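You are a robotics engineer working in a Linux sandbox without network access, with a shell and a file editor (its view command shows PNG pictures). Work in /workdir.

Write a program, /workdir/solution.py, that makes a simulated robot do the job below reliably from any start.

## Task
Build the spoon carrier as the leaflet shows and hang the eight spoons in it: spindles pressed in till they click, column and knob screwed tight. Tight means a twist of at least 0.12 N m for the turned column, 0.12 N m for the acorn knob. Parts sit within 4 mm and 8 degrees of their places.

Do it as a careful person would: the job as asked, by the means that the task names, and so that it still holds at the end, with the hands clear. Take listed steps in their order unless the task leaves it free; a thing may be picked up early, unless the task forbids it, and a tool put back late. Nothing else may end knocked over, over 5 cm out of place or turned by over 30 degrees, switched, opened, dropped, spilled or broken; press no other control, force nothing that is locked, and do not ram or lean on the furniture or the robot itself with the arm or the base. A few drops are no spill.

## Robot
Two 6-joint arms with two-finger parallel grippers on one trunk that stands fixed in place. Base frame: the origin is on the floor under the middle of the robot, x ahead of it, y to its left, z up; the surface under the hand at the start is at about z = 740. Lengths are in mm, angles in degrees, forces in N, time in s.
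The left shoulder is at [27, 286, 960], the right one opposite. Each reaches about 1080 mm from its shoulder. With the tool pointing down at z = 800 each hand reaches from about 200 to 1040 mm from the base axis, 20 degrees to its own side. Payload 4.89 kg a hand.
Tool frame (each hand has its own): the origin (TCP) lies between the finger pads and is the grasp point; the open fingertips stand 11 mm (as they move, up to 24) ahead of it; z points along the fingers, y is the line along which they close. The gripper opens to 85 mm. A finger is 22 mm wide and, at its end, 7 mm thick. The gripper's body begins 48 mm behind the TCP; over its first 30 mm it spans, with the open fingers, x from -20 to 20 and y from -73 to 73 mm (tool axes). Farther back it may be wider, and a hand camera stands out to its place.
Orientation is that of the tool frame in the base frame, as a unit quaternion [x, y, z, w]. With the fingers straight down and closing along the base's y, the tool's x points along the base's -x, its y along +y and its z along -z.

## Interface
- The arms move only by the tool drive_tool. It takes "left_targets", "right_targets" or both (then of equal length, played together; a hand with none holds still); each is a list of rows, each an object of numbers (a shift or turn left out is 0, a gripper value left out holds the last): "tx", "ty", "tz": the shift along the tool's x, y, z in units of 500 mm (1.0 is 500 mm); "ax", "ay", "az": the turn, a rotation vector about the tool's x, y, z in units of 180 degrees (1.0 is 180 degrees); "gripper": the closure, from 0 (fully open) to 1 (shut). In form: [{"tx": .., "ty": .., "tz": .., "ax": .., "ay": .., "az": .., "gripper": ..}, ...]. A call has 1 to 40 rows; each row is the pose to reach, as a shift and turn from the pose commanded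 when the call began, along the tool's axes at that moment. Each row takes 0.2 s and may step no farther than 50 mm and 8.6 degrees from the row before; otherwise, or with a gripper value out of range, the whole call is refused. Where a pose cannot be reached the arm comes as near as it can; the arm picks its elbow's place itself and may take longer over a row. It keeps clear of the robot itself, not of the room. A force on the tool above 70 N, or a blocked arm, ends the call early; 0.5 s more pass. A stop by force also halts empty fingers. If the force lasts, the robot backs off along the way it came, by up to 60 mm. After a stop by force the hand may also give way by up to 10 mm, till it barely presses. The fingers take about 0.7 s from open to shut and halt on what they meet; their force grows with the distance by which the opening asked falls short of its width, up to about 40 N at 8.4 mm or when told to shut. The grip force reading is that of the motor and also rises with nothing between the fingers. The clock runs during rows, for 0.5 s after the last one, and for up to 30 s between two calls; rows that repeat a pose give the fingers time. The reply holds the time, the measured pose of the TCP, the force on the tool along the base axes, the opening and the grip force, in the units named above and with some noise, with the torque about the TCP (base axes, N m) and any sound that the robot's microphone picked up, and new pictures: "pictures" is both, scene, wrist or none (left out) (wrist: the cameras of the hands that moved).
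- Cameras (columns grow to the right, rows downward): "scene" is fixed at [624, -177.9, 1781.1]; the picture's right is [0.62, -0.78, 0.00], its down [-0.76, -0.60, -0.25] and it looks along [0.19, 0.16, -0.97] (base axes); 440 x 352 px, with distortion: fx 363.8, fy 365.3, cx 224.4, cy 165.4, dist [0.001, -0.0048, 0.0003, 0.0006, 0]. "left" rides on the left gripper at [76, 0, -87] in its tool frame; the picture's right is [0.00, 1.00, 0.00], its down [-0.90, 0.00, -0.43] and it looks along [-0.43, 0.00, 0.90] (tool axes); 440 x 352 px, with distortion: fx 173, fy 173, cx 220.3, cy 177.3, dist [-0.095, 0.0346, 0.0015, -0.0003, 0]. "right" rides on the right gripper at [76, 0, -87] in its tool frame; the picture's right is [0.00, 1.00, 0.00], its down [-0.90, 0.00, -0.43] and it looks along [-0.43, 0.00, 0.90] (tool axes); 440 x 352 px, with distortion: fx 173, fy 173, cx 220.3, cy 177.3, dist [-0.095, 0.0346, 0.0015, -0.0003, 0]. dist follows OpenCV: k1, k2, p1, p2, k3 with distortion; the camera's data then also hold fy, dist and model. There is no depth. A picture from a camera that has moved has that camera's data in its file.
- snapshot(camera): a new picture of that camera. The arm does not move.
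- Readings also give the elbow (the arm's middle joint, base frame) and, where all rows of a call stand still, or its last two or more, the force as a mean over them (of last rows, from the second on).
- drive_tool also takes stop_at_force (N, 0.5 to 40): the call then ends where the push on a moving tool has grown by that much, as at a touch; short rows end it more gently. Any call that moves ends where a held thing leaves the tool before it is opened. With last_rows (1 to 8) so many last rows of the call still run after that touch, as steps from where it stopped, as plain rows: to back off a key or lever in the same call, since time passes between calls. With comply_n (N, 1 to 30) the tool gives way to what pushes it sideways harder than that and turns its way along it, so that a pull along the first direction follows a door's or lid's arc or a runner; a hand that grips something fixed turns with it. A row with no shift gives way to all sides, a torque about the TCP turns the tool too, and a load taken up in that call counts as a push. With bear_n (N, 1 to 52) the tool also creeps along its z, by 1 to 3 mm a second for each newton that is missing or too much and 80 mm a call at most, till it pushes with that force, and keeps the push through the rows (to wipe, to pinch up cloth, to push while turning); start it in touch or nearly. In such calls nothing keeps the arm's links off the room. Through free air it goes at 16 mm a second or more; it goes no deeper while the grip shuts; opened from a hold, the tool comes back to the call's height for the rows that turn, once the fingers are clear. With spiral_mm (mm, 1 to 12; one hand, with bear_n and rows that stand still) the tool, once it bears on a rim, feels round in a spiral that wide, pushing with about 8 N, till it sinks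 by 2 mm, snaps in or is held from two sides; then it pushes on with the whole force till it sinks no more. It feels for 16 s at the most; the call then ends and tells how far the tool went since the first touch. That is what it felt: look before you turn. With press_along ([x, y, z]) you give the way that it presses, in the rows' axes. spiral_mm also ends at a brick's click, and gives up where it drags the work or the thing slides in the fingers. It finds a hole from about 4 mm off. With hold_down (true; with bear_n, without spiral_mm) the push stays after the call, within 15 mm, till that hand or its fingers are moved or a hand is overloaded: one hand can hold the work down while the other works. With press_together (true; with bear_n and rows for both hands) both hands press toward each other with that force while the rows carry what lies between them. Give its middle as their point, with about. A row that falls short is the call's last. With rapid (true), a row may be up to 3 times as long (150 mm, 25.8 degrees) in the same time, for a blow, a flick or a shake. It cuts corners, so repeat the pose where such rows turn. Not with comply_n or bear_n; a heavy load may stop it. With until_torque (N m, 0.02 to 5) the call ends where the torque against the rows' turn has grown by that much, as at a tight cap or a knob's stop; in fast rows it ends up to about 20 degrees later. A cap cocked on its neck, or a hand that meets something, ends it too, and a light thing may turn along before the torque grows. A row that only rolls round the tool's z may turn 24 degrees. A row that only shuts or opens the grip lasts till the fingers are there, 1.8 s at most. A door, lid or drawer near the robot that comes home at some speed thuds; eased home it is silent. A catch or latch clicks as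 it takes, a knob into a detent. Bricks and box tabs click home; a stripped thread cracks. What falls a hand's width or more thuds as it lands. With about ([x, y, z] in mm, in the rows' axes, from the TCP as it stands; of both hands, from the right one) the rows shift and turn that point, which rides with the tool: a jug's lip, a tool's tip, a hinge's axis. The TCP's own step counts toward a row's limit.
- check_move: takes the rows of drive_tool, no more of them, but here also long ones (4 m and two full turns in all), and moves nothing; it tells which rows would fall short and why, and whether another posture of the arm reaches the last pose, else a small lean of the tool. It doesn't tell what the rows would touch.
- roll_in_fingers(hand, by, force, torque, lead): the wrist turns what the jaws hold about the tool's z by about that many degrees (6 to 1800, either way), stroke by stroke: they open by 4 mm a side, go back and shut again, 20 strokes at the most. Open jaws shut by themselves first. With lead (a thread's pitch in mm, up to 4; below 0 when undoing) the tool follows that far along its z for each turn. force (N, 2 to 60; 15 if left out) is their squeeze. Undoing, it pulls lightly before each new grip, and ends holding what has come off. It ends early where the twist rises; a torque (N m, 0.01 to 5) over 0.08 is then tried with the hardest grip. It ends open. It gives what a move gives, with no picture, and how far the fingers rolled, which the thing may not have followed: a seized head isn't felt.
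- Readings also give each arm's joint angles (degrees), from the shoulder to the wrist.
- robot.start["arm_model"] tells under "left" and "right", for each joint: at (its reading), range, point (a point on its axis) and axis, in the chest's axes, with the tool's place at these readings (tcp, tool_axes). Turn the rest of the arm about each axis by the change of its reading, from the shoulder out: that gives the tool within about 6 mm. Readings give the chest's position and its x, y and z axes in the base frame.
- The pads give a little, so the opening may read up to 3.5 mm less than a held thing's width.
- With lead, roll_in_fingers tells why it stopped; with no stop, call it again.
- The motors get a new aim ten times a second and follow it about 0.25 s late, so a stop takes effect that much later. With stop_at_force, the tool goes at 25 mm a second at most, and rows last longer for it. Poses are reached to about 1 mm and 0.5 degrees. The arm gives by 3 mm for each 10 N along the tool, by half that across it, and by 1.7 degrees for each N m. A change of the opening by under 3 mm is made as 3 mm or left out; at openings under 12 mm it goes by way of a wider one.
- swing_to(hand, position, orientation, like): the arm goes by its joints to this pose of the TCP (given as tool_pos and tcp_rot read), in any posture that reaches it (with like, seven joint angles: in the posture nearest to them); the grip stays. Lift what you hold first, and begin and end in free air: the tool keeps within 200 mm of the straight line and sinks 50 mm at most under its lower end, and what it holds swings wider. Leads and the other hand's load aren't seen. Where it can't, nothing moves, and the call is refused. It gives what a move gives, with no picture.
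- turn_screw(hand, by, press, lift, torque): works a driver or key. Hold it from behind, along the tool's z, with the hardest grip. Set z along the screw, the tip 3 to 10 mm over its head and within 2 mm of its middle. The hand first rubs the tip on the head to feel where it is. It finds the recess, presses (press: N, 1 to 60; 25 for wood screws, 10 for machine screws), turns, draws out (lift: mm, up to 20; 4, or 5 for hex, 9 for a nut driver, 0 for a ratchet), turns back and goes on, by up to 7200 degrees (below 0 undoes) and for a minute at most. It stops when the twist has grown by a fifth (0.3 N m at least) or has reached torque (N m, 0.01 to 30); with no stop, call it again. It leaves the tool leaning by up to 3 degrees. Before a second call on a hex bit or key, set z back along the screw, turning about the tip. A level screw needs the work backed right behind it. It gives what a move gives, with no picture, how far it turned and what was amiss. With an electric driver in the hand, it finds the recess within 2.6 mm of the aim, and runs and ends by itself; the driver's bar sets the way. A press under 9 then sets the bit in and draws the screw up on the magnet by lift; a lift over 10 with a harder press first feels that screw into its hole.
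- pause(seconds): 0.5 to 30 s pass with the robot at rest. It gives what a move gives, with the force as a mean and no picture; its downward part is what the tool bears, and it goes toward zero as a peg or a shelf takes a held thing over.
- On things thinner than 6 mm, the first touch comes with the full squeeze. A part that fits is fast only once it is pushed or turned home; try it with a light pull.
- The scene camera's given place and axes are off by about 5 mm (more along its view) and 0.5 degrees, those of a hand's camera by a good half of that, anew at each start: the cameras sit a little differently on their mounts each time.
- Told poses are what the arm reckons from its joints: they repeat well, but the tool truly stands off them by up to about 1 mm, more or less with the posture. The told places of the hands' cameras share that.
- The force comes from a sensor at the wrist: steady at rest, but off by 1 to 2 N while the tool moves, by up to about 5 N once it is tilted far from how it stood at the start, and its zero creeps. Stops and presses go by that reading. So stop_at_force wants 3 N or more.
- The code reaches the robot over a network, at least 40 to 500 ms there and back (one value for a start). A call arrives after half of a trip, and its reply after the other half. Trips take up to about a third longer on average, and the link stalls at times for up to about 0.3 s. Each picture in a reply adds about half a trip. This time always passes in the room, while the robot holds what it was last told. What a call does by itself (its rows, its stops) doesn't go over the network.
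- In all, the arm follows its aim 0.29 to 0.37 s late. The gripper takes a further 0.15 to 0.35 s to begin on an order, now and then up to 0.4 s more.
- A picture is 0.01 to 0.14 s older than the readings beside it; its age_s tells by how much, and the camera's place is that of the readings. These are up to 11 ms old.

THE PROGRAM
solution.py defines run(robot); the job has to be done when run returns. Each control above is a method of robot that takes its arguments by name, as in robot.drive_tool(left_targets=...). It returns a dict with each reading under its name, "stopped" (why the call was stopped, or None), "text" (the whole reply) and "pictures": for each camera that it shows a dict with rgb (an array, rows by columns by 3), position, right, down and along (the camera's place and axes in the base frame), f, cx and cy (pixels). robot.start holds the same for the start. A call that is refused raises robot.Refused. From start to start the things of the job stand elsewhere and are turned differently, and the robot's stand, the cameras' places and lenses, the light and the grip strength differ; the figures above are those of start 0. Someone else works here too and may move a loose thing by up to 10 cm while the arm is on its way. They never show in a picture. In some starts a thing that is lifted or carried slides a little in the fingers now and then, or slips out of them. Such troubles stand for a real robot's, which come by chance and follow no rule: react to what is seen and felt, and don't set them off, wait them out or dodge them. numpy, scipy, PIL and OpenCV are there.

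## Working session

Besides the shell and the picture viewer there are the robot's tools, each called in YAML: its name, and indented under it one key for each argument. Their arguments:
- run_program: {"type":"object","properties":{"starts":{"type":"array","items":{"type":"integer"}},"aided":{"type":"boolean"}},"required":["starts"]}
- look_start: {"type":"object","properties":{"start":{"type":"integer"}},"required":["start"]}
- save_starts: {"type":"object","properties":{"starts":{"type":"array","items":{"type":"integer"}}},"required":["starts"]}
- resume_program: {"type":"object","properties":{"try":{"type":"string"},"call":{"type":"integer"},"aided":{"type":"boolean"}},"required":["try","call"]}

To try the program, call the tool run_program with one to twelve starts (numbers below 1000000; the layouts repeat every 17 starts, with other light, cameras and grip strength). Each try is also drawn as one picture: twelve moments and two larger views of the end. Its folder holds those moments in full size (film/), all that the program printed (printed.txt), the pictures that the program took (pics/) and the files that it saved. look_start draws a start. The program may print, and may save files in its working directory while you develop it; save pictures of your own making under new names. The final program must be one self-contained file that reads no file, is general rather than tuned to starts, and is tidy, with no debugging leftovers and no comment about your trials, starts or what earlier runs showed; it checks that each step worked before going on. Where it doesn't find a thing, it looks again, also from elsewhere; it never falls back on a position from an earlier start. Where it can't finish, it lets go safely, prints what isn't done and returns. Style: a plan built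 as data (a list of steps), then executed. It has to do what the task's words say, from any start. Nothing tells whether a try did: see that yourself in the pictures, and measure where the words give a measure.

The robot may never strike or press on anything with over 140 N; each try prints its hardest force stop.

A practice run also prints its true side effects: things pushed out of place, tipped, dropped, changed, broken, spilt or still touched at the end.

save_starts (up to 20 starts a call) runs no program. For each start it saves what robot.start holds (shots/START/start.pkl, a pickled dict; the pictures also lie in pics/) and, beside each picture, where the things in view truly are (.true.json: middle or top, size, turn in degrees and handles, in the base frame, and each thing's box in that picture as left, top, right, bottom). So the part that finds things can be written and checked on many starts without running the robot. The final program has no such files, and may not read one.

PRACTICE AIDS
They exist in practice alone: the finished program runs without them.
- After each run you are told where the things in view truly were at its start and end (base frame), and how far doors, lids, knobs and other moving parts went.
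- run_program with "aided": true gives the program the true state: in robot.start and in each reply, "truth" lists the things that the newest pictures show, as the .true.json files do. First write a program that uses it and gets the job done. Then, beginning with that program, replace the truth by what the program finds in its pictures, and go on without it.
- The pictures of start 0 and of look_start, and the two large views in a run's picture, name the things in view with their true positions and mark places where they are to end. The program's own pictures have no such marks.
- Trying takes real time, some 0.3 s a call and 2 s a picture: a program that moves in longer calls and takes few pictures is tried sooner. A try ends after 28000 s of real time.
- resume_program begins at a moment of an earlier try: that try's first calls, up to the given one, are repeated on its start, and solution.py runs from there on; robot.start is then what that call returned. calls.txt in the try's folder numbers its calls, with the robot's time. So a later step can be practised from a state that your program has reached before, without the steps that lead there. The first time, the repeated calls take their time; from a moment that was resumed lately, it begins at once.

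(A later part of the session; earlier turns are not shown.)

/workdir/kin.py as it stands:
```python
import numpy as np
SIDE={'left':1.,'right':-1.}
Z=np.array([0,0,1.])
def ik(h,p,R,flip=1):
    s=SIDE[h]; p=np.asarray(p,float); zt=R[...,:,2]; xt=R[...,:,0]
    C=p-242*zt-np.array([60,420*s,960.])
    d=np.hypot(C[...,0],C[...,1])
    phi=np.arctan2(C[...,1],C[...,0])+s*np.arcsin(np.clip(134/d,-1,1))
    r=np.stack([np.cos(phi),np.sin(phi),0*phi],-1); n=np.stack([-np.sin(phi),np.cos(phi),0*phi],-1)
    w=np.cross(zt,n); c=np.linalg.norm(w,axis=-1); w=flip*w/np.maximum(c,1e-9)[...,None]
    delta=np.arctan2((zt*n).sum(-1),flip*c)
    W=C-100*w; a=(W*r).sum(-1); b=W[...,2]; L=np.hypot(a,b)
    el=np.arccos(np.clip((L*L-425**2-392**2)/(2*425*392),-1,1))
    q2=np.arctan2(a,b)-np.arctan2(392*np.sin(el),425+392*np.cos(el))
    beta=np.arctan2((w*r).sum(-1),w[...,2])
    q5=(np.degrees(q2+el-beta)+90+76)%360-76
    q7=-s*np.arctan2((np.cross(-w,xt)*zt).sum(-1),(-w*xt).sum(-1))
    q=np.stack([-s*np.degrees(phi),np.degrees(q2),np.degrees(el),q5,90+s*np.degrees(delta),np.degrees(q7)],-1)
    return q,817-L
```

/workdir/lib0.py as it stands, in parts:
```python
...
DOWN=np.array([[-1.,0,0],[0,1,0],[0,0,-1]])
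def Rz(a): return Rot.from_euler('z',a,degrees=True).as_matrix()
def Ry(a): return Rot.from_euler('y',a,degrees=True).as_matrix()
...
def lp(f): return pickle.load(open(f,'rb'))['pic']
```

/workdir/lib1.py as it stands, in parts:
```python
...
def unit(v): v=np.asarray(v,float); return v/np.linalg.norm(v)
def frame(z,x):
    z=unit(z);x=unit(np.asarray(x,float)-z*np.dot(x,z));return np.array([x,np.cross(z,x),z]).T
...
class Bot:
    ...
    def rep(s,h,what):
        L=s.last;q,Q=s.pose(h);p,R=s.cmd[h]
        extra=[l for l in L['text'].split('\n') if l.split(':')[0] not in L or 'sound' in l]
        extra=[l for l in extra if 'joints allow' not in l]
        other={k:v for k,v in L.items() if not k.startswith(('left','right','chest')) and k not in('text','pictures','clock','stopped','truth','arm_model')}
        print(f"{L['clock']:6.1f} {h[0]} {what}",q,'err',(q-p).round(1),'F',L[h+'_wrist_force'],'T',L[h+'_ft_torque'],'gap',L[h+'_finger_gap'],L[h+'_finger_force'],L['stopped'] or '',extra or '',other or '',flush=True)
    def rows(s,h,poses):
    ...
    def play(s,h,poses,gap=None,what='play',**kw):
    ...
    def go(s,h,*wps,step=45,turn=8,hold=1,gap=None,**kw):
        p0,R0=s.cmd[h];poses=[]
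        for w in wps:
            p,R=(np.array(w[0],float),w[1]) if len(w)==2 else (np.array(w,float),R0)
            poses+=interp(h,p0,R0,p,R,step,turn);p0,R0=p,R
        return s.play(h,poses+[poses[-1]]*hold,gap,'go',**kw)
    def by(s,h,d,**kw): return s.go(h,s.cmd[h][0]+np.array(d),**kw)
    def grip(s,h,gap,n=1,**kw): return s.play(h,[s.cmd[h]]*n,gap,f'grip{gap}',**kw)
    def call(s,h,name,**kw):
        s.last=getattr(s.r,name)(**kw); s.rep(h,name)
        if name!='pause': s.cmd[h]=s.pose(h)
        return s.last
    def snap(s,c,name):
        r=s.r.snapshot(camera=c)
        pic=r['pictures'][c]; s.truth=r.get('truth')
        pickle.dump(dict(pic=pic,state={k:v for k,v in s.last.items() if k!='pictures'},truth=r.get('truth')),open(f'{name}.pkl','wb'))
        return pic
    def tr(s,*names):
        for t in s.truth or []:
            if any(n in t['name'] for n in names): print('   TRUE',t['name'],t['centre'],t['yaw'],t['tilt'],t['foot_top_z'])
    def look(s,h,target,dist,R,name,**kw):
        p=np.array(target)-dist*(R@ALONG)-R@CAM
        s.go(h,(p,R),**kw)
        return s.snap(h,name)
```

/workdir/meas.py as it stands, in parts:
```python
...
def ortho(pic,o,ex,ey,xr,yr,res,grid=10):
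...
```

run_program:
  starts: [4]
  aided: true

```text
start 4: the program ran to its end; ended at 31 s after 24 calls; force stops 0; side effects: none; picture: runs/007_start4/film.png
truly, at the start (base frame, mm): round foot middle [697.0, -8.0, 766.0], turned -163.0 degrees; slotted wheel middle [724.0, 386.0, 751.0], turned -108.0 degrees; small wheel middle [674.0, 215.0, 751.0], turned -1.0 degrees; boxwood spoon middle [881.0, 4.0, 829.0], turned -102.0 degrees; boxwood spoon middle [869.0, -51.0, 829.0], turned -102.0 degrees; boxwood spoon middle [857.0, -106.0, 829.0], turned -102.0 degrees; boxwood spoon middle [845.0, -160.0, 829.0], turned -102.0 degrees; boxwood spoon middle [936.0, -8.0, 829.0], turned -102.0 degrees; boxwood spoon middle [924.0, -63.0, 829.0], turned -102.0 degrees; boxwood spoon middle [912.0, -118.0, 829.0], turned -102.0 degrees; boxwood spoon middle [899.0, -172.0, 829.0], turned -102.0 degrees; turned column middle [775.0, 176.0, 755.0], turned 37.0 degrees; acorn knob middle [748.0, -257.0, 753.0], turned 16.0 degrees; turned spindle middle [919.0, 351.0, 781.0], turned -97.0 degrees; turned spindle middle [914.0, 313.0, 781.0], turned -97.0 degrees; turned spindle middle [909.0, 276.0, 781.0], turned -97.0 degrees
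truly, at the end (base frame, mm): round foot middle [697.0, -8.0, 766.0], turned -163.0 degrees; slotted wheel middle [724.0, 386.0, 751.0], turned -108.0 degrees; small wheel middle [674.0, 215.0, 751.0], turned -1.0 degrees; boxwood spoon middle [881.0, 4.0, 829.0], turned -102.0 degrees; boxwood spoon middle [869.0, -51.0, 829.0], turned -102.0 degrees; boxwood spoon middle [857.0, -106.0, 829.0], turned -102.0 degrees; boxwood spoon middle [845.0, -160.0, 829.0], turned -102.0 degrees; boxwood spoon middle [936.0, -8.0, 829.0], turned -102.0 degrees; boxwood spoon middle [924.0, -63.0, 829.0], turned -102.0 degrees; boxwood spoon middle [912.0, -118.0, 829.0], turned -102.0 degrees; boxwood spoon middle [899.0, -172.0, 829.0], turned -102.0 degrees; turned column middle [697.0, -8.0, 870.0], turned 152.0 degrees; acorn knob middle [748.0, -257.0, 753.0], turned 16.0 degrees; turned spindle middle [919.0, 351.0, 781.0], turned -97.0 degrees; turned spindle middle [914.0, 313.0, 781.0], turned -97.0 degrees; turned spindle middle [909.0, 276.0, 781.0], turned -97.0 degrees
4] T [0.01, -0.01, -0.04] gap 50.4 0.1   
   TRUE round foot [697.0, -8.0, 766.0] -163.0 0 [740.0, 792.0]
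   TRUE turned column [775.0, 176.0, 755.0] 37.0 90 [740.0, 770.0]
   5.8 l go [765.3 168.3 808.9] err [ 0.2 -0.2 -0.2] F [0.0, 0.3, 0.2] T [0.0, -0.06, 0.01] gap 50.4 0.0   
   TRUE round foot [697.0, -8.0, 766.0] -163.0 0 [740.0, 792.0]
   TRUE turned column [775.0, 176.0, 755.0] 37.0 90 [740.0, 770.0]
   9.2 l go [731.2 143.  767. ] err [-0.  -0.   0.3] F [0.0, -0.2, 0.1] T [0.06, -0.06, -0.04] gap 50.4 0.0   
  11.4 l grip0 [731.2 143.  767. ] err [-0.  -0.   0.3] F [0.0, -0.3, 0.5] T [0.08, -0.08, -0.04] gap 27.4 33.7   
  12.5 l pause [731.2 143.  767. ] err [-0.  -0.   0.3] F [0.0, -0.4, 0.1] T [0.08, -0.06, -0.06] gap 27.4 33.9   
  14.7 l go [731.2 143.  916.4] err [-0.  -0.  -0.3] F [0.0, -0.1, -0.7] T [0.01, -0.02, -0.05] gap 27.4 33.7   
  15.7 l pause [731.2 143.  916.3] err [-0.  -0.  -0.4] F [-0.1, -0.5, -0.7] T [0.06, -0.03, -0.08] gap 27.4 33.8   
   TRUE turned column [775.0, 176.0, 904.0] 124.0 90 [889.0, 920.0]
  19.6 l go [686.2  -3.6 882.7] err [-0.3 -0.6  0. ] F [-0.2, 2.1, -1.0] T [-0.28, -0.06, -0.18] gap 27.4 33.7   
   TRUE round foot [697.0, -8.0, 766.0] -163.0 0 [740.0, 792.0]
   TRUE turned column [697.0, -9.0, 937.0] 153.0 1 [849.0, 1026.0]
  20.9 l go [686.3  -2.7 842.3] err [-0.2  0.3 -0.4] F [-0.4, 0.9, -0.8] T [-0.16, -0.09, -0.05] gap 27.4 33.6   
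   TRUE round foot [697.0, -8.0, 766.0] -163.0 0 [740.0, 792.0]
   TRUE turned column [697.0, -8.0, 897.0] 153.0 1 [808.0, 986.0]
  23.6 r go [645.9 -68.6 910.8] err [-0.1  0.1  0. ] F [0.5, -0.3, -1.2] T [0.1, -0.05, 0.02] gap 85.3 0.0   
  26.9 l go [686.3  -2.9 820.7] err [-0.2  0.1  0. ] F [-0.3, 1.2, -0.9] T [-0.23, -0.1, -0.11] gap 27.4 33.3   
   TRUE round foot [697.0, -8.0, 766.0] -163.0 0 [740.0, 792.0]
   TRUE turned column [697.0, -8.0, 875.0] 153.0 1 [787.0, 964.0]
  28.1 l pause [686.3  -2.9 820.6] err [-0.2  0.1 -0.1] F [-0.4, 1.5, -0.8] T [-0.23, -0.05, -0.12] gap 27.4 33.6   
  29.6 l grip50 [686.3  -2.9 820.7] err [-0.2  0.1  0. ] F [-0.2, 1.9, -0.3] T [-0.26, -0.06, -0.15] gap 50.0 0.1   
   TRUE round foot [697.0, -8.0, 766.0] -163.0 0 [740.0, 792.0]
   TRUE turned column [697.0, -8.0, 870.0] 152.0 0 [781.0, 958.0]
  31.1 l go [635.1  21.3 877.3] err [-0.3 -0.1  0.1] F [-0.3, 1.5, -1.2] T [-0.24, -0.16, -0.14] gap 50.0 0.1   
   TRUE round foot [697.0, -8.0, 766.0] -163.0 0 [740.0, 792.0]
   TRUE turned column [697.0, -8.0, 870.0] 152.0 0 [781.0, 958.0]
```

```bash
cd /workdir; cat > solution.py <<'E'
import sys,os
sys.path.insert(0,'/workdir')
from lib1 import *
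def run(robot):
    b=Bot(robot)
    L,R='left','right'
    F=np.array([697,-8,0.])
    d=unit([0.9,-0.43,0])
    b.look(L,F+800*Z,170,frame(d-0.6*Z,-Z),'d0')
    b.look(L,F+900*Z,170,frame(d-0.55*Z,-Z),'d1')
    b.go(R,([560,-330,1000],DOWN))
    b.by(L,[-20,10,80])
    b.go(L,(F+1030*Z,DOWN),gap=30); b.snap(L,'d2')
    b.go(L,F+930*Z,step=20); b.snap(L,'d3'); b.tr('col','foot')
    b.grip(L,0)
    for i in range(8):
        r=b.call(L,'roll_in_fingers',hand=L,by=360,lead=1.25,torque=0.2,force=20)
        b.snap('scene','d4'); b.tr('col','foot')
        if r['stopped']: break
E
```

```text
(no output)
```

resume_program:
  try: "runs/007_start4"
  call: 24
  aided: true

```text
start 4: the program ran to its end; ended at 172 s after 19 calls; force stops 0; side effects: none; picture: runs/008_start4/film.png
truly, at the start (base frame, mm): round foot middle [697.0, -8.0, 766.0], turned -163.0 degrees; slotted wheel middle [724.0, 386.0, 751.0], turned -108.0 degrees; small wheel middle [674.0, 215.0, 751.0], turned -1.0 degrees; boxwood spoon middle [881.0, 4.0, 829.0], turned -102.0 degrees; boxwood spoon middle [869.0, -51.0, 829.0], turned -102.0 degrees; boxwood spoon middle [857.0, -106.0, 829.0], turned -102.0 degrees; boxwood spoon middle [845.0, -160.0, 829.0], turned -102.0 degrees; boxwood spoon middle [936.0, -8.0, 829.0], turned -102.0 degrees; boxwood spoon middle [924.0, -63.0, 829.0], turned -102.0 degrees; boxwood spoon middle [912.0, -118.0, 829.0], turned -102.0 degrees; boxwood spoon middle [899.0, -172.0, 829.0], turned -102.0 degrees; turned column middle [775.0, 176.0, 755.0], turned 37.0 degrees; acorn knob middle [748.0, -257.0, 753.0], turned 16.0 degrees; turned spindle middle [919.0, 351.0, 781.0], turned -97.0 degrees; turned spindle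 middle [914.0, 313.0, 781.0], turned -97.0 degrees; turned spindle middle [909.0, 276.0, 781.0], turned -97.0 degrees
truly, at the end (base frame, mm): round foot middle [697.0, -8.0, 766.0], turned -163.0 degrees; slotted wheel middle [724.0, 386.0, 751.0], turned -108.0 degrees; small wheel middle [674.0, 215.0, 751.0], turned -1.0 degrees; boxwood spoon middle [881.0, 4.0, 829.0], turned -102.0 degrees; boxwood spoon middle [869.0, -51.0, 829.0], turned -102.0 degrees; boxwood spoon middle [857.0, -106.0, 829.0], turned -102.0 degrees; boxwood spoon middle [845.0, -160.0, 829.0], turned -102.0 degrees; boxwood spoon middle [936.0, -8.0, 829.0], turned -102.0 degrees; boxwood spoon middle [924.0, -63.0, 829.0], turned -102.0 degrees; boxwood spoon middle [912.0, -118.0, 829.0], turned -102.0 degrees; boxwood spoon middle [899.0, -172.0, 829.0], turned -102.0 degrees; turned column middle [697.0, -8.0, 865.0], turned 167.0 degrees; acorn knob middle [748.0, -257.0, 753.0], turned 16.0 degrees; turned spindle middle [919.0, 351.0, 781.0], turned -97.0 degrees; turned spindle middle [914.0, 313.0, 781.0], turned -97.0 degrees; turned spindle middle [909.0, 276.0, 781.0], turned -97.0 degrees
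  32.6 l go [647.1  16.3 836.5] err [ 0.2  0.4 -0.2] F [-0.2, 2.1, -0.4] T [-0.24, -0.09, -0.21] gap 50.0 0.1   
  34.3 l go [646.3  17.3 934.7] err [0.6 0.8 0.1] F [-0.4, 1.7, -1.7] T [-0.28, -0.25, -0.19] gap 50.0 0.1   
  36.9 r go [ 558.8 -329.9  999. ] err [-1.2  0.1 -1. ] F [0.4, 0.0, 0.0] T [-0.02, 0.07, -0.01] gap 85.3 0.1   
  38.3 l go [ 626.4   27.3 1014.2] err [ 0.7  0.8 -0.4] F [0.0, 1.6, -1.2] T [-0.24, -0.18, -0.2] gap 50.0 0.0   
  41.0 l go [ 697.9   -8.2 1029.9] err [ 0.9 -0.2 -0.1] F [-0.3, -0.1, -0.4] T [0.02, -0.04, 0.0] gap 29.9 0.2   
  43.1 l go [697.5  -7.9 929.5] err [ 0.5  0.1 -0.5] F [-0.3, 0.1, -0.2] T [-0.01, -0.05, 0.02] gap 29.9 0.1   
   TRUE round foot [697.0, -8.0, 766.0] -163.0 0 [740.0, 792.0]
   TRUE turned column [697.0, -8.0, 870.0] 152.0 0 [781.0, 958.0]
  44.8 l grip0 [697.5  -8.1 929.6] err [ 0.5 -0.1 -0.4] F [-0.3, -1.4, 0.1] T [0.02, -0.07, 0.01] gap 14.0 34.3   
  74.1 l roll_in_fingers [696.5  -8.4 928.5] err [-0.5 -0.4 -1.5] F [-0.2, -0.3, 0.4] T [0.05, -0.03, 0.01] gap 21.6 0.1   {'fingers rolled': 360.0, 'strokes': 4}
   TRUE round foot [697.0, -8.0, 766.0] -163.0 0 [740.0, 792.0]
   TRUE turned column [697.0, -8.0, 869.0] 152.0 0 [780.0, 957.0]
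 104.5 l roll_in_fingers [696.6  -8.2 927.3] err [ 0.1  0.2 -1.2] F [-0.4, -0.2, 0.6] T [0.04, -0.08, 0.02] gap 21.6 0.0   {'fingers rolled': 360.0, 'strokes': 4}
   TRUE round foot [697.0, -8.0, 766.0] -163.0 0 [740.0, 792.0]
   TRUE turned column [697.0, -8.0, 867.0] 153.0 0 [779.0, 956.0]
 134.6 l roll_in_fingers [695.8  -8.3 926.3] err [-0.8 -0.1 -1. ] F [-0.1, -0.2, 0.2] T [0.02, -0.03, 0.02] gap 21.6 0.1   {'fingers rolled': 360.0, 'strokes': 4}
   TRUE round foot [697.0, -8.0, 766.0] -163.0 0 [740.0, 792.0]
   TRUE turned column [697.0, -8.0, 866.0] 156.0 0 [778.0, 955.0]
 171.9 l roll_in_fingers [695.9  -8.1 925.8] err [ 0.1  0.2 -0.5] F [-0.5, 0.0, 0.0] T [0.01, -0.08, 0.01] gap 21.2 0.0 it turns too hard, or the strokes slip, at about 0.18 N m  {'fingers rolled': 350.0, 'strokes': 5}
   TRUE round foot [697.0, -8.0, 766.0] -163.0 0 [740.0, 792.0]
   TRUE turned column [697.0, -8.0, 865.0] 167.0 0 [776.0, 953.0]
```

```bash
cd /workdir; ls -l --time-style=full-iso runs/008_start4/{solution.py,printed.txt}; tail -3 runs/008_start4/calls.txt; cat > m4.py <<'E'
from meas import *
def sor(pic,o,a,xr,yr,res,grid=10):
    a=unit(a);v=np.array(o)-pic['position'];s=unit(np.cross(v,a));return ortho(pic,o,a,s,xr,yr,res,grid)
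A=sor(lp('runs/008_start4/d0.pkl'),[697,-8,781],Z,(-65,125),(-25,25),0.125,5)
B=sor(lp('runs/008_start4/d1.pkl'),[697,-8,781],Z,(-5,185),(-20,20),0.125,5)
print(lp('runs/008_start4/d0.pkl')['position'],lp('runs/008_start4/d1.pkl')['position'])
cv2.imwrite('tmp/m.png',np.vstack([A,B]))
E
python3 m4.py
cat > solution.py <<'E'
import sys,os
sys.path.insert(0,'/workdir')
from lib1 import *
def run(robot):
    b=Bot(robot)
    L,R='left','right'
    b.grip(L,0); b.call(L,'pause',seconds=0.5)
    for i in range(12):
        p,Q=b.cmd[L]
        b.play(L,[(p,Q@Rz(k*1.)) for k in (1,2,3,4,4,4,4)],what='turn')
        if i%2: b.snap('scene','d4'); b.tr('col','foot')
    b.grip(L,30)
    print(time.time()-b.t0)
E
```

```text
-rw-r--r-- 1 agent agent 2149 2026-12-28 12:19:46.510236440 +0000 runs/008_start4/printed.txt
-rw-r--r-- 1 agent agent  647 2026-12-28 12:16:57.476147048 +0000 runs/008_start4/solution.py
41 134.6 s snapshot
42 171.9 s roll_in_fingers
43 172.0 s snapshot
[544.5  65.1 816.7] [544.5  65.7 910.2]
```

View /workdir/tmp/m.png

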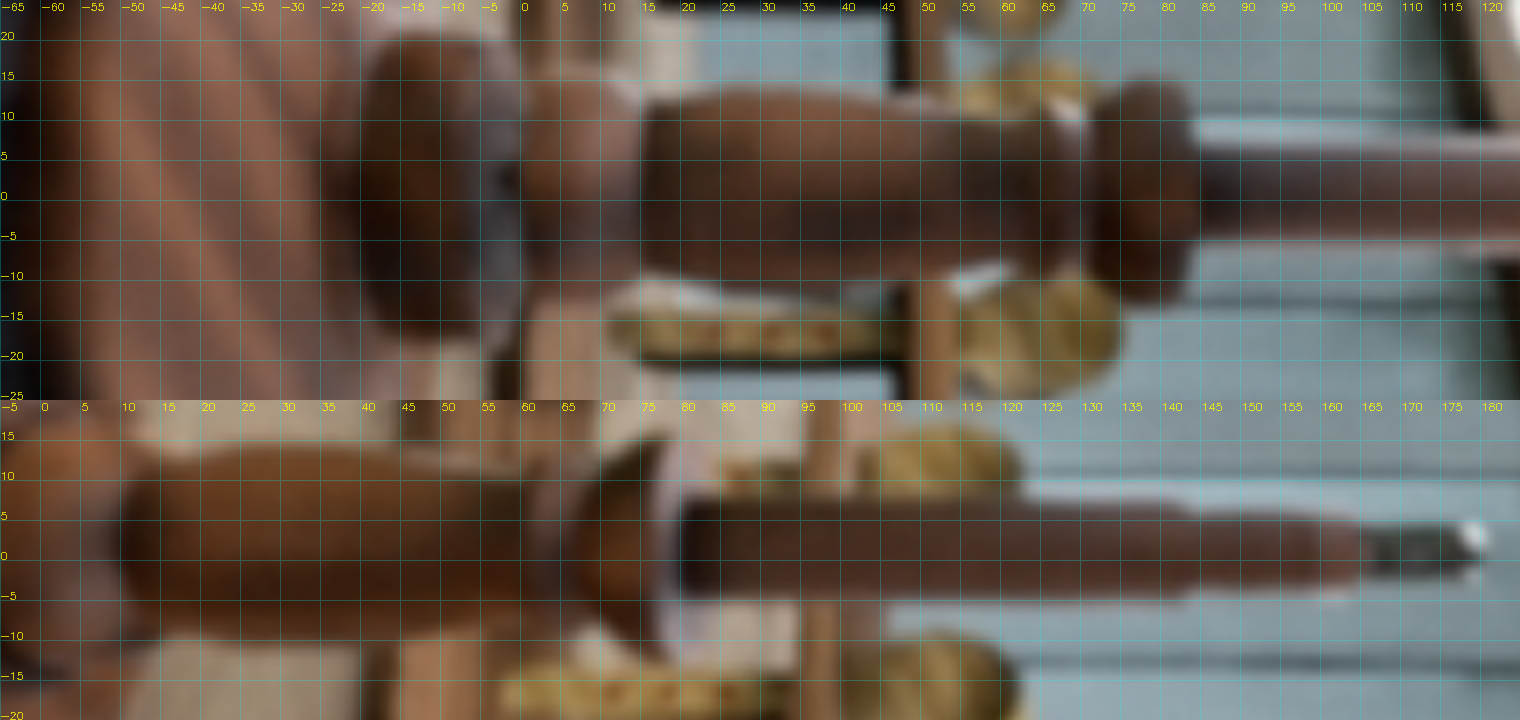

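resume_program:
  try: "runs/008_start4"
  call: 43
  aided: true

```text
start 4: the program ran to its end; ended at 203 s after 21 calls; force stops 0; side effects: none; picture: runs/009_start4/film.png
truly, at the start (base frame, mm): round foot middle [697.0, -8.0, 766.0], turned -163.0 degrees; slotted wheel middle [724.0, 386.0, 751.0], turned -108.0 degrees; small wheel middle [674.0, 215.0, 751.0], turned -1.0 degrees; boxwood spoon middle [881.0, 4.0, 829.0], turned -102.0 degrees; boxwood spoon middle [869.0, -51.0, 829.0], turned -102.0 degrees; boxwood spoon middle [857.0, -106.0, 829.0], turned -102.0 degrees; boxwood spoon middle [845.0, -160.0, 829.0], turned -102.0 degrees; boxwood spoon middle [936.0, -8.0, 829.0], turned -102.0 degrees; boxwood spoon middle [924.0, -63.0, 829.0], turned -102.0 degrees; boxwood spoon middle [912.0, -118.0, 829.0], turned -102.0 degrees; boxwood spoon middle [899.0, -172.0, 829.0], turned -102.0 degrees; turned column middle [775.0, 176.0, 755.0], turned 37.0 degrees; acorn knob middle [748.0, -257.0, 753.0], turned 16.0 degrees; turned spindle middle [919.0, 351.0, 781.0], turned -97.0 degrees; turned spindle middle [914.0, 313.0, 781.0], turned -97.0 degrees; turned spindle middle [909.0, 276.0, 781.0], turned -97.0 degrees
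truly, at the end (base frame, mm): round foot middle [697.0, -8.0, 766.0], turned -163.0 degrees; slotted wheel middle [724.0, 386.0, 751.0], turned -108.0 degrees; small wheel middle [674.0, 215.0, 751.0], turned -1.0 degrees; boxwood spoon middle [881.0, 4.0, 829.0], turned -102.0 degrees; boxwood spoon middle [869.0, -51.0, 829.0], turned -102.0 degrees; boxwood spoon middle [857.0, -106.0, 829.0], turned -102.0 degrees; boxwood spoon middle [845.0, -160.0, 829.0], turned -102.0 degrees; boxwood spoon middle [936.0, -8.0, 829.0], turned -102.0 degrees; boxwood spoon middle [924.0, -63.0, 829.0], turned -102.0 degrees; boxwood spoon middle [912.0, -118.0, 829.0], turned -102.0 degrees; boxwood spoon middle [899.0, -172.0, 829.0], turned -102.0 degrees; turned column middle [697.0, -8.0, 865.0], turned 160.0 degrees; acorn knob middle [748.0, -257.0, 753.0], turned 16.0 degrees; turned spindle middle [919.0, 351.0, 781.0], turned -97.0 degrees; turned spindle middle [914.0, 313.0, 781.0], turned -97.0 degrees; turned spindle middle [909.0, 276.0, 781.0], turned -97.0 degrees
 173.6 l grip0 [695.9  -7.9 926. ] err [0. 0. 0.] F [-0.5, 0.1, 0.4] T [0.02, -0.08, 0.0] gap 13.7 34.4   
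 174.7 l pause [695.9  -7.9 926. ] err [0. 0. 0.] F [-0.5, 0.2, 0.4] T [0.02, -0.08, 0.02] gap 13.7 34.2   
 176.8 l turn [695.9  -8.  925.9] err [ 0.  -0.1 -0.1] F [0.1, -0.6, 0.7] T [0.12, 0.01, 0.16] gap 13.7 34.0   
 179.0 l turn [695.9  -7.9 925.9] err [ 0.   0.  -0.1] F [0.1, 0.0, 0.3] T [0.1, -0.05, 0.16] gap 13.7 33.8   
   TRUE round foot [697.0, -8.0, 766.0] -163.0 0 [740.0, 792.0]
   TRUE turned column [697.0, -8.0, 865.0] 162.0 0 [776.0, 953.0]
 181.3 l turn [695.9  -7.9 925.9] err [ 0.   0.  -0.1] F [-0.2, -0.6, 0.1] T [0.11, -0.04, 0.17] gap 14.0 33.8   
 183.4 l turn [695.8  -7.9 925.9] err [-0.1  0.  -0.1] F [-0.4, -0.3, 0.7] T [0.05, -0.1, 0.14] gap 14.0 34.5   
   TRUE round foot [697.0, -8.0, 766.0] -163.0 0 [740.0, 792.0]
   TRUE turned column [697.0, -8.0, 865.0] 160.0 0 [776.0, 953.0]
 185.7 l turn [695.8  -8.  925.9] err [-0.1 -0.1 -0.1] F [-0.5, 0.1, 0.5] T [0.12, -0.02, 0.07] gap 14.0 33.4   
 187.9 l turn [695.8  -7.9 925.9] err [-0.1  0.  -0.1] F [-0.4, 0.1, 0.2] T [0.04, -0.07, 0.08] gap 14.0 33.8   
   TRUE round foot [697.0, -8.0, 766.0] -163.0 0 [740.0, 792.0]
   TRUE turned column [697.0, -8.0, 865.0] 160.0 0 [776.0, 953.0]
 190.2 l turn [695.9  -7.8 925.8] err [ 0.   0.1 -0.2] F [-0.6, 0.8, 0.2] T [-0.08, -0.12, 0.03] gap 13.7 33.3   
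 192.3 l turn [695.8  -7.8 925.8] err [-0.1  0.1 -0.2] F [-0.3, 0.4, 0.8] T [0.01, -0.05, 0.05] gap 13.7 34.0   
   TRUE round foot [697.0, -8.0, 766.0] -163.0 0 [740.0, 792.0]
   TRUE turned column [697.0, -8.0, 865.0] 160.0 0 [776.0, 953.0]
 194.6 l turn [695.9  -7.7 925.8] err [ 0.   0.2 -0.2] F [-0.5, -0.4, 0.4] T [0.07, -0.07, 0.14] gap 13.7 33.5   
 196.7 l turn [695.8  -7.8 925.8] err [-0.1  0.1 -0.2] F [-0.1, -0.4, 0.1] T [0.09, 0.0, 0.17] gap 13.7 33.4   
   TRUE round foot [697.0, -8.0, 766.0] -163.0 0 [740.0, 792.0]
   TRUE turned column [697.0, -8.0, 865.0] 160.0 0 [776.0, 953.0]
 199.0 l turn [695.8  -7.8 925.8] err [-0.1  0.1 -0.2] F [0.1, 0.2, 0.5] T [-0.01, -0.01, 0.17] gap 14.0 33.6   
 201.1 l turn [696.   -7.9 925.8] err [ 0.1  0.  -0.2] F [0.3, 0.0, 0.2] T [-0.01, -0.01, 0.13] gap 14.0 34.4   
   TRUE round foot [697.0, -8.0, 766.0] -163.0 0 [740.0, 792.0]
   TRUE turned column [697.0, -8.0, 865.0] 160.0 0 [776.0, 953.0]
 202.6 l grip30 [696.   -7.9 925.9] err [ 0.1  0.  -0.1] F [-0.1, 0.4, 0.1] T [-0.06, -0.04, 0.01] gap 30.2 0.1   
47.91569232940674
```

```bash
cd /workdir; cat > solution.py <<'E'
import sys,os
sys.path.insert(0,'/workdir')
from lib1 import *
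def run(robot):
    b=Bot(robot)
    L,R='left','right'
    F=np.array([697,-8,0.])
    b.go(L,F+1020*Z,gap=50)
    d=Rz(-20)[:,0]; P=frame(d-Z,-d-Z); c=F+807*Z
    b.go(L,(F+1020*Z-100*d,P),c-100*P[:,2],c-12*P[:,2])
    b.grip(L,0); b.call(L,'pause',seconds=0.5)
    for i in range(14):
        p,Q=b.cmd[L]
        b.play(L,[(c+Rz(-k)@(p-c),Rz(-k)@Q) for k in (1,2,3,3,3,3)],what='turn')
        if i%2: b.snap('scene','d4'); b.tr('col','foot')
    b.grip(L,50)
E
```

```text
(no output)
```

resume_program:
  try: "runs/008_start4"
  call: 43
  aided: true

```text
start 4: the program ran to its end; ended at 210 s after 26 calls; force stops 0; side effects: none; picture: runs/010_start4/film.png
truly, at the start (base frame, mm): round foot middle [697.0, -8.0, 766.0], turned -163.0 degrees; slotted wheel middle [724.0, 386.0, 751.0], turned -108.0 degrees; small wheel middle [674.0, 215.0, 751.0], turned -1.0 degrees; boxwood spoon middle [881.0, 4.0, 829.0], turned -102.0 degrees; boxwood spoon middle [869.0, -51.0, 829.0], turned -102.0 degrees; boxwood spoon middle [857.0, -106.0, 829.0], turned -102.0 degrees; boxwood spoon middle [845.0, -160.0, 829.0], turned -102.0 degrees; boxwood spoon middle [936.0, -8.0, 829.0], turned -102.0 degrees; boxwood spoon middle [924.0, -63.0, 829.0], turned -102.0 degrees; boxwood spoon middle [912.0, -118.0, 829.0], turned -102.0 degrees; boxwood spoon middle [899.0, -172.0, 829.0], turned -102.0 degrees; turned column middle [775.0, 176.0, 755.0], turned 37.0 degrees; acorn knob middle [748.0, -257.0, 753.0], turned 16.0 degrees; turned spindle middle [919.0, 351.0, 781.0], turned -97.0 degrees; turned spindle middle [914.0, 313.0, 781.0], turned -97.0 degrees; turned spindle middle [909.0, 276.0, 781.0], turned -97.0 degrees
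truly, at the end (base frame, mm): round foot middle [696.0, -7.0, 766.0], turned -179.0 degrees; slotted wheel middle [724.0, 386.0, 751.0], turned -108.0 degrees; small wheel middle [674.0, 215.0, 751.0], turned -1.0 degrees; boxwood spoon middle [881.0, 4.0, 829.0], turned -102.0 degrees; boxwood spoon middle [869.0, -51.0, 829.0], turned -102.0 degrees; boxwood spoon middle [857.0, -106.0, 829.0], turned -102.0 degrees; boxwood spoon middle [845.0, -160.0, 829.0], turned -102.0 degrees; boxwood spoon middle [936.0, -8.0, 829.0], turned -102.0 degrees; boxwood spoon middle [924.0, -63.0, 829.0], turned -102.0 degrees; boxwood spoon middle [912.0, -118.0, 829.0], turned -102.0 degrees; boxwood spoon middle [899.0, -172.0, 829.0], turned -102.0 degrees; turned column middle [696.0, -7.0, 865.0], turned 135.0 degrees; acorn knob middle [748.0, -257.0, 753.0], turned 16.0 degrees; turned spindle middle [919.0, 351.0, 781.0], turned -97.0 degrees; turned spindle middle [914.0, 313.0, 781.0], turned -97.0 degrees; turned spindle middle [909.0, 276.0, 781.0], turned -97.0 degrees
[689.3  -5.  815.3] err [-0.1 -0.7 -0.2] F [-1.1, 2.1, -0.1] T [-0.3, -0.13, -0.02] gap 26.3 34.0   
   TRUE round foot [697.0, -8.0, 766.0] -163.0 0 [740.0, 792.0]
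   TRUE turned column [697.0, -8.0, 865.0] 165.0 0 [776.0, 953.0]
 186.4 l turn [689.3  -4.6 815.5] err [-0.3 -0.7  0. ] F [-0.6, 0.8, -0.8] T [-0.24, -0.17, 0.11] gap 26.3 34.2   
 188.4 l turn [689.5  -4.2 815.5] err [-0.3 -0.7  0. ] F [-1.1, 0.6, 0.0] T [-0.21, -0.11, 0.15] gap 25.9 33.8   
   TRUE round foot [697.0, -8.0, 766.0] -163.0 0 [740.0, 792.0]
   TRUE turned column [697.0, -8.0, 865.0] 160.0 0 [776.0, 953.0]
 190.4 l turn [689.7  -3.8 815.5] err [-0.3 -0.7  0. ] F [-1.0, 1.5, 0.2] T [-0.24, -0.1, 0.11] gap 25.9 33.6   
 192.4 l turn [690.   -3.5 815.5] err [-0.3 -0.7  0. ] F [-0.7, 0.8, -0.3] T [-0.23, -0.11, 0.11] gap 25.9 34.1   
   TRUE round foot [697.0, -8.0, 766.0] -163.0 0 [740.0, 792.0]
   TRUE turned column [697.0, -8.0, 865.0] 155.0 0 [776.0, 953.0]
 194.4 l turn [690.2  -3.  815.5] err [-0.4 -0.6  0. ] F [0.1, 1.1, -0.6] T [-0.24, -0.05, 0.08] gap 25.9 33.5   
 196.4 l turn [690.4  -2.6 815.6] err [-0.5 -0.5  0.1] F [-1.2, 1.5, -0.4] T [-0.24, -0.07, 0.15] gap 25.9 33.4   
   TRUE round foot [696.0, -8.0, 766.0] -164.0 0 [740.0, 792.0]
   TRUE turned column [697.0, -8.0, 865.0] 151.0 0 [776.0, 953.0]
 198.5 l turn [690.5  -2.2 815.6] err [-0.7 -0.4  0.1] F [-0.7, 1.5, -0.4] T [-0.26, -0.08, 0.12] gap 25.9 34.2   
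 200.4 l turn [690.7  -1.8 815.6] err [-0.8 -0.3  0.1] F [-1.0, 1.5, -0.9] T [-0.31, -0.1, 0.15] gap 25.9 33.7   
   TRUE round foot [696.0, -8.0, 766.0] -169.0 0 [740.0, 792.0]
   TRUE turned column [696.0, -8.0, 865.0] 146.0 0 [776.0, 953.0]
 202.5 l turn [691.5  -1.4 815.5] err [-0.4 -0.2  0. ] F [-0.8, 0.9, -0.6] T [-0.26, -0.11, 0.16] gap 25.9 33.8   
 204.4 l turn [692.   -1.2 815.7] err [-0.3 -0.2  0.2] F [-2.2, 3.5, -1.1] T [-0.31, -0.17, 0.11] gap 25.9 33.6   
   TRUE round foot [697.0, -8.0, 766.0] -174.0 0 [740.0, 792.0]
   TRUE turned column [697.0, -8.0, 865.0] 141.0 0 [776.0, 953.0]
 206.5 l turn [692.3  -0.7 815.7] err [-0.3  0.   0.2] F [-0.3, 0.8, -0.7] T [-0.23, -0.06, 0.11] gap 25.9 33.9   
 208.4 l turn [692.2  -0.6 815.5] err [-0.8 -0.1  0. ] F [-1.2, 1.2, -0.4] T [-0.22, -0.12, 0.22] gap 25.9 33.5   
   TRUE round foot [696.0, -7.0, 766.0] -179.0 0 [740.0, 792.0]
   TRUE turned column [696.0, -7.0, 865.0] 135.0 0 [776.0, 953.0]
 210.1 l grip50 [692.2  -0.6 815.5] err [-0.8 -0.1  0. ] F [-0.5, 1.1, -0.3] T [-0.2, -0.11, 0.0] gap 49.7 0.1
```

```bash
cd /workdir; tail -1 runs/010_start4/calls.txt; cat > solution.py <<'E'
import sys,os
sys.path.insert(0,'/workdir')
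from lib1 import *
def run(robot):
    b=Bot(robot)
    L,R='left','right'
    F=np.array([696.3,-7.3,0.])
    p,Q=b.cmd[L]
    b.go(L,p-100*Q[:,2],p-100*Q[:,2]+[0,100,100])
    W=np.array([724,386,0.])
    G=Rz(100)@Ry(33)@DOWN
    corner=np.array([-9,0,23.7])
    p=W+753*Z-G@corner
    b.go(L,(p+60*Z,G),gap=46); b.snap(L,'w0'); b.tr('slot')
    b.go(L,p+10*Z); b.go(L,p,step=2,stop_at_force=5)
    b.grip(L,0);b.call(L,'pause',seconds=0.5); b.snap(L,'w1'); b.tr('slot')
    b.by(L,[0,0,240],step=30); b.call(L,'pause',seconds=0.5); b.snap(L,'w2'); b.tr('slot')
    p=F+3*Z-G@corner+10*Z
    b.go(L,p+965*Z); b.snap(L,'w3'); b.tr('slot','foot')
    b.go(L,p+935*Z,step=3,stop_at_force=4); b.snap(L,'w4'); b.tr('slot','foot')
    b.go(L,p+850*Z,step=5,stop_at_force=4); b.snap(L,'w5'); b.tr('slot','foot')
E
```

```text
69 210.1 s drive_tool
```

resume_program:
  try: "runs/010_start4"
  call: 69
  aided: true

```text
start 4: the program ran to its end; ended at 239 s after 17 calls; force stops 0; side effects: sc wheel is still touched; picture: runs/011_start4/film.png
truly, at the start (base frame, mm): round foot middle [697.0, -8.0, 766.0], turned -163.0 degrees; slotted wheel middle [724.0, 386.0, 751.0], turned -108.0 degrees; small wheel middle [674.0, 215.0, 751.0], turned -1.0 degrees; boxwood spoon middle [881.0, 4.0, 829.0], turned -102.0 degrees; boxwood spoon middle [869.0, -51.0, 829.0], turned -102.0 degrees; boxwood spoon middle [857.0, -106.0, 829.0], turned -102.0 degrees; boxwood spoon middle [845.0, -160.0, 829.0], turned -102.0 degrees; boxwood spoon middle [936.0, -8.0, 829.0], turned -102.0 degrees; boxwood spoon middle [924.0, -63.0, 829.0], turned -102.0 degrees; boxwood spoon middle [912.0, -118.0, 829.0], turned -102.0 degrees; boxwood spoon middle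 [899.0, -172.0, 829.0], turned -102.0 degrees; turned column middle [775.0, 176.0, 755.0], turned 37.0 degrees; acorn knob middle [748.0, -257.0, 753.0], turned 16.0 degrees; turned spindle middle [919.0, 351.0, 781.0], turned -97.0 degrees; turned spindle middle [914.0, 313.0, 781.0], turned -97.0 degrees; turned spindle middle [909.0, 276.0, 781.0], turned -97.0 degrees
truly, at the end (base frame, mm): round foot middle [696.0, -7.0, 766.0], turned -179.0 degrees; slotted wheel middle [696.0, -7.0, 865.0], turned -103.0 degrees; small wheel middle [674.0, 215.0, 751.0], turned -1.0 degrees; boxwood spoon middle [881.0, 4.0, 829.0], turned -102.0 degrees; boxwood spoon middle [869.0, -51.0, 829.0], turned -102.0 degrees; boxwood spoon middle [857.0, -106.0, 829.0], turned -102.0 degrees; boxwood spoon middle [845.0, -160.0, 829.0], turned -102.0 degrees; boxwood spoon middle [936.0, -8.0, 829.0], turned -102.0 degrees; boxwood spoon middle [924.0, -63.0, 829.0], turned -102.0 degrees; boxwood spoon middle [912.0, -118.0, 829.0], turned -102.0 degrees; boxwood spoon middle [899.0, -172.0, 829.0], turned -102.0 degrees; turned column middle [696.0, -7.0, 865.0], turned 135.0 degrees; acorn knob middle [748.0, -257.0, 753.0], turned 16.0 degrees; turned spindle middle [919.0, 351.0, 781.0], turned -97.0 degrees; turned spindle middle [914.0, 313.0, 781.0], turned -97.0 degrees; turned spindle middle [909.0, 276.0, 781.0], turned -97.0 degrees
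 212.5 l go [659.4 161.7 985.5] err [ 0.4  0.1 -1.4] F [-0.4, 1.1, -0.6] T [-0.21, -0.12, -0.03] gap 49.7 0.0   
 217.6 l go [724.4 390.2 836.1] err [ 1.3 -1.1 -1.7] F [0.0, 0.1, -0.5] T [-0.09, -0.05, 0.0] gap 45.7 0.1   
   TRUE slotted wheel [724.0, 386.0, 751.0] -108.0 0 [740.0, 762.0]
 219.1 l go [724.7 390.4 786.4] err [ 1.6 -0.9 -1.4] F [0.1, 0.5, 0.2] T [-0.1, -0.02, -0.01] gap 45.7 0.0   
 221.1 l go [724.5 390.3 776.6] err [ 1.4 -1.  -1.2] F [-0.2, 1.0, 0.3] T [-0.13, -0.05, 0.02] gap 45.7 0.0   
 223.3 l grip0 [724.4 390.3 776.6] err [ 1.3 -1.  -1.2] F [-0.4, 1.1, 0.0] T [-0.17, -0.08, 0.0] gap 29.9 32.7   
 224.3 l pause [724.5 390.3 776.6] err [ 1.4 -1.  -1.2] F [-0.4, 0.7, -0.3] T [-0.13, -0.11, -0.01] gap 29.9 33.6   
   TRUE slotted wheel [725.0, 386.0, 751.0] -108.0 0 [740.0, 762.0]
 227.0 l go [ 723.9  390.7 1016.7] err [ 0.8 -0.6 -1.1] F [0.2, 0.4, -1.9] T [-0.14, -0.01, -0.04] gap 29.5 32.9   
 228.1 l pause [ 724.   390.7 1016.6] err [ 0.9 -0.6 -1.2] F [0.1, 0.3, -2.0] T [-0.13, -0.03, -0.04] gap 29.5 32.7   
   TRUE slotted wheel [725.0, 387.0, 991.0] -103.0 0 [979.0, 1002.0]
 231.0 l go [ 695.4   -2.1 1001.9] err [ 0.  -0.1 -0.9] F [0.3, 0.4, -1.2] T [-0.08, 0.02, -0.03] gap 29.5 32.6   
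   TRUE round foot [696.0, -7.0, 766.0] -179.0 0 [740.0, 792.0]
   TRUE slotted wheel [696.0, -6.0, 976.0] -103.0 0 [964.0, 988.0]
 234.1 l go [695.6  -2.4 972.2] err [ 0.2 -0.4 -0.6] F [-0.2, 0.5, -1.5] T [-0.11, -0.06, 0.02] gap 29.5 32.6   
   TRUE round foot [696.0, -7.0, 766.0] -179.0 0 [740.0, 792.0]
   TRUE slotted wheel [697.0, -6.0, 946.0] -103.0 0 [935.0, 958.0]
 238.5 l go [695.4  -3.3 891.1] err [ 0.  -1.3  3.3] F [0.3, 0.0, 0.2] T [-0.13, 0.02, -0.05] gap 29.5 32.7 stopped in row 18 (left hand): the force on the tool changed by as much as was asked; the commanded pose now lies on the row's line, as far along as the tool got  {'stopped in row 18 (left hand)': "the force on the tool changed by as much as was asked; the commanded pose now lies on the row's line, as far along as the tool got"}
   TRUE round foot [696.0, -7.0, 766.0] -179.0 0 [740.0, 792.0]
   TRUE slotted wheel [696.0, -7.0, 865.0] -103.0 0 [854.0, 877.0]
```

```bash
cd /workdir; sed -i "s/k not in('text',/k not in(str(L['stopped']).split(':')[0],'text',/; s/L\['stopped'\] or '',extra/(L['stopped'] or '').replace('the force on the tool changed by as much as was asked; the commanded pose now lies on the row\\\\'s line, as far along as the tool got','TOUCH'),extra/" lib1.py; cat > solution.py <<'E'
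import sys,os
sys.path.insert(0,'/workdir')
from lib1 import *
def run(robot):
    b=Bot(robot)
    L,R='left','right'
    F=np.array([696.3,-7.3,0.])
    b.cmd[L]=(b.cmd[L][0]+[0,1,-0.5],b.cmd[L][1])
    b.grip(L,46); b.by(L,[0,0,130])
    b.look(L,F+865*Z+[0,0,0],220,Rz(0)@Ry(10)@DOWN,'v0'); b.tr('slot','foot')
    G=Rz(-7)@DOWN
    b.go(L,[800,200,1000],([909,276,860],G),gap=22); b.go(L,[909,276,814],step=15)
    b.grip(L,0); b.by(L,[0,0,190],step=30)
    a=-80.5+225; H=F+42*Rz(a)[:,0]; G=Rz(a-180)@DOWN
    b.go(L,(H+1004*Z,G)); b.snap(L,'v1')
    b.go(L,H+938*Z); b.snap(L,'v2')
    b.go(L,H+915*Z,step=2,stop_at_force=4); b.snap(L,'v3'); b.tr('slot','foot')
    for f in (8,14,20,26,32):
        b.play(L,[b.cmd[L]]*8,what=f'bear{f}',bear_n=f)
    b.snap(L,'v4'); b.tr('slot','foot')
    b.grip(L,22); b.by(L,[0,0,60]); b.snap(L,'v5')
E
```

```text
(no output)
```

resume_program:
  try: "runs/011_start4"
  call: 86
  aided: true

```text
start 4: the program ran to its end; ended at 275 s after 23 calls; force stops 0; side effects: none; picture: runs/012_start4/film.png
truly, at the start (base frame, mm): round foot middle [697.0, -8.0, 766.0], turned -163.0 degrees; slotted wheel middle [724.0, 386.0, 751.0], turned -108.0 degrees; small wheel middle [674.0, 215.0, 751.0], turned -1.0 degrees; boxwood spoon middle [881.0, 4.0, 829.0], turned -102.0 degrees; boxwood spoon middle [869.0, -51.0, 829.0], turned -102.0 degrees; boxwood spoon middle [857.0, -106.0, 829.0], turned -102.0 degrees; boxwood spoon middle [845.0, -160.0, 829.0], turned -102.0 degrees; boxwood spoon middle [936.0, -8.0, 829.0], turned -102.0 degrees; boxwood spoon middle [924.0, -63.0, 829.0], turned -102.0 degrees; boxwood spoon middle [912.0, -118.0, 829.0], turned -102.0 degrees; boxwood spoon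 middle [899.0, -172.0, 829.0], turned -102.0 degrees; turned column middle [775.0, 176.0, 755.0], turned 37.0 degrees; acorn knob middle [748.0, -257.0, 753.0], turned 16.0 degrees; turned spindle middle [919.0, 351.0, 781.0], turned -97.0 degrees; turned spindle middle [914.0, 313.0, 781.0], turned -97.0 degrees; turned spindle middle [909.0, 276.0, 781.0], turned -97.0 degrees
truly, at the end (base frame, mm): round foot middle [696.0, -7.0, 766.0], turned -180.0 degrees; slotted wheel middle [697.0, -7.0, 865.0], turned -103.0 degrees; small wheel middle [674.0, 215.0, 751.0], turned -1.0 degrees; boxwood spoon middle [881.0, 4.0, 829.0], turned -102.0 degrees; boxwood spoon middle [869.0, -51.0, 829.0], turned -102.0 degrees; boxwood spoon middle [857.0, -106.0, 829.0], turned -102.0 degrees; boxwood spoon middle [845.0, -160.0, 829.0], turned -102.0 degrees; boxwood spoon middle [936.0, -8.0, 829.0], turned -102.0 degrees; boxwood spoon middle [924.0, -63.0, 829.0], turned -102.0 degrees; boxwood spoon middle [912.0, -118.0, 829.0], turned -102.0 degrees; boxwood spoon middle [899.0, -172.0, 829.0], turned -102.0 degrees; turned column middle [696.0, -7.0, 865.0], turned 135.0 degrees; acorn knob middle [748.0, -257.0, 753.0], turned 16.0 degrees; turned spindle middle [919.0, 351.0, 781.0], turned -97.0 degrees; turned spindle middle [914.0, 313.0, 781.0], turned -97.0 degrees; turned spindle middle [663.0, 16.0, 890.0], turned -140.0 degrees
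 240.0 l grip46 [695.4  -2.7 890.8] err [ 0.  -1.   0.5] F [0.5, 0.4, -0.2] T [-0.12, 0.03, -0.04] gap 46.4 0.0   
 241.6 l go [ 695.5   -2.4 1020.9] err [ 0.1 -0.7  0.6] F [0.5, 0.8, -0.5] T [-0.18, 0.04, -0.08] gap 46.4 0.1   
 245.1 l go [697.7  -8.6 978.8] err [ 0.3 -1.3  0.6] F [-0.7, 0.5, 0.4] T [-0.05, -0.13, 0.03] gap 46.4 0.0   
   TRUE round foot [696.0, -7.0, 766.0] -179.0 0 [740.0, 792.0]
   TRUE slotted wheel [696.0, -7.0, 865.0] -108.0 0 [854.0, 876.0]
 248.4 l go [908.5 275.1 860.1] err [-0.5 -0.9  0.1] F [-0.5, 0.4, 0.8] T [-0.06, -0.08, 0.02] gap 22.3 0.0   
 250.1 l go [908.5 275.1 813.8] err [-0.5 -0.9 -0.2] F [-0.3, 0.4, 0.0] T [-0.05, -0.06, 0.02] gap 22.3 0.0   
 251.4 l grip0 [908.6 275.1 813.8] err [-0.4 -0.9 -0.2] F [-0.6, 0.1, 0.1] T [-0.04, -0.1, 0.02] gap 12.2 33.7   
 253.8 l go [ 908.3  275.7 1004.2] err [-0.7 -0.3  0.2] F [0.5, -0.2, -0.3] T [0.02, 0.06, 0.0] gap 12.2 33.4   
 256.3 l go [ 661.6   15.7 1003.8] err [-0.5 -1.4 -0.2] F [-0.3, 0.2, 0.3] T [-0.02, -0.04, 0.01] gap 12.2 33.7   
 257.8 l go [662.2  15.9 938.2] err [ 0.1 -1.2  0.2] F [0.0, -0.3, 0.3] T [0.04, -0.01, 0.02] gap 12.2 33.6   
 260.0 l go [661.6  16.  930.1] err [-0.5 -1.1 15.1] F [0.2, 0.0, 1.2] T [-0.04, -0.04, 0.02] gap 12.2 33.6 stopped in row 7 (left hand): TOUCH  
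   TRUE round foot [696.0, -7.0, 766.0] -179.0 0 [740.0, 792.0]
   TRUE slotted wheel [696.0, -7.0, 866.0] -108.0 2 [851.0, 880.0]
 262.5 l bear8 [661.7  15.9 929.3] err [ 0.1 -0.1 -0.8] F [-1.4, 0.3, 7.9] T [0.07, -0.02, 0.02] gap 12.2 34.1   
 264.9 l bear14 [662.3  15.7 929.4] err [ 0.6 -0.2  0.1] F [-1.0, 0.6, 13.8] T [0.05, 0.01, 0.02] gap 12.2 34.0   
 267.2 l bear20 [663.1  15.2 927.2] err [ 0.8 -0.5 -2.2] F [0.3, 0.4, 17.4] T [0.02, 0.03, 0.02] gap 12.2 33.5   
 269.6 l bear26 [661.6  16.4 909.4] err [ -1.5   1.2 -17.8] F [-1.8, 1.6, 7.7] T [0.0, -0.01, 0.02] gap 12.2 33.8   {'heard': 'snap'}
 271.9 l bear32 [663.   15.6 891.1] err [  1.4  -0.8 -18.3] F [-0.2, 1.7, 18.6] T [0.01, -0.05, 0.02] gap 13.0 34.2   
   TRUE round foot [696.0, -7.0, 766.0] -180.0 0 [740.0, 792.0]
   TRUE slotted wheel [696.0, -7.0, 866.0] -103.0 4 [848.0, 885.0]
 273.9 l grip22 [663.   15.6 891.1] err [0. 0. 0.] F [-0.7, 0.2, 0.3] T [-0.03, -0.11, 0.02] gap 21.6 0.1   
 275.2 l go [662.7  16.3 941.4] err [-0.3  0.7 -9.7] F [-0.5, 0.0, -0.3] T [-0.01, -0.08, 0.0] gap 21.6 0.1
```

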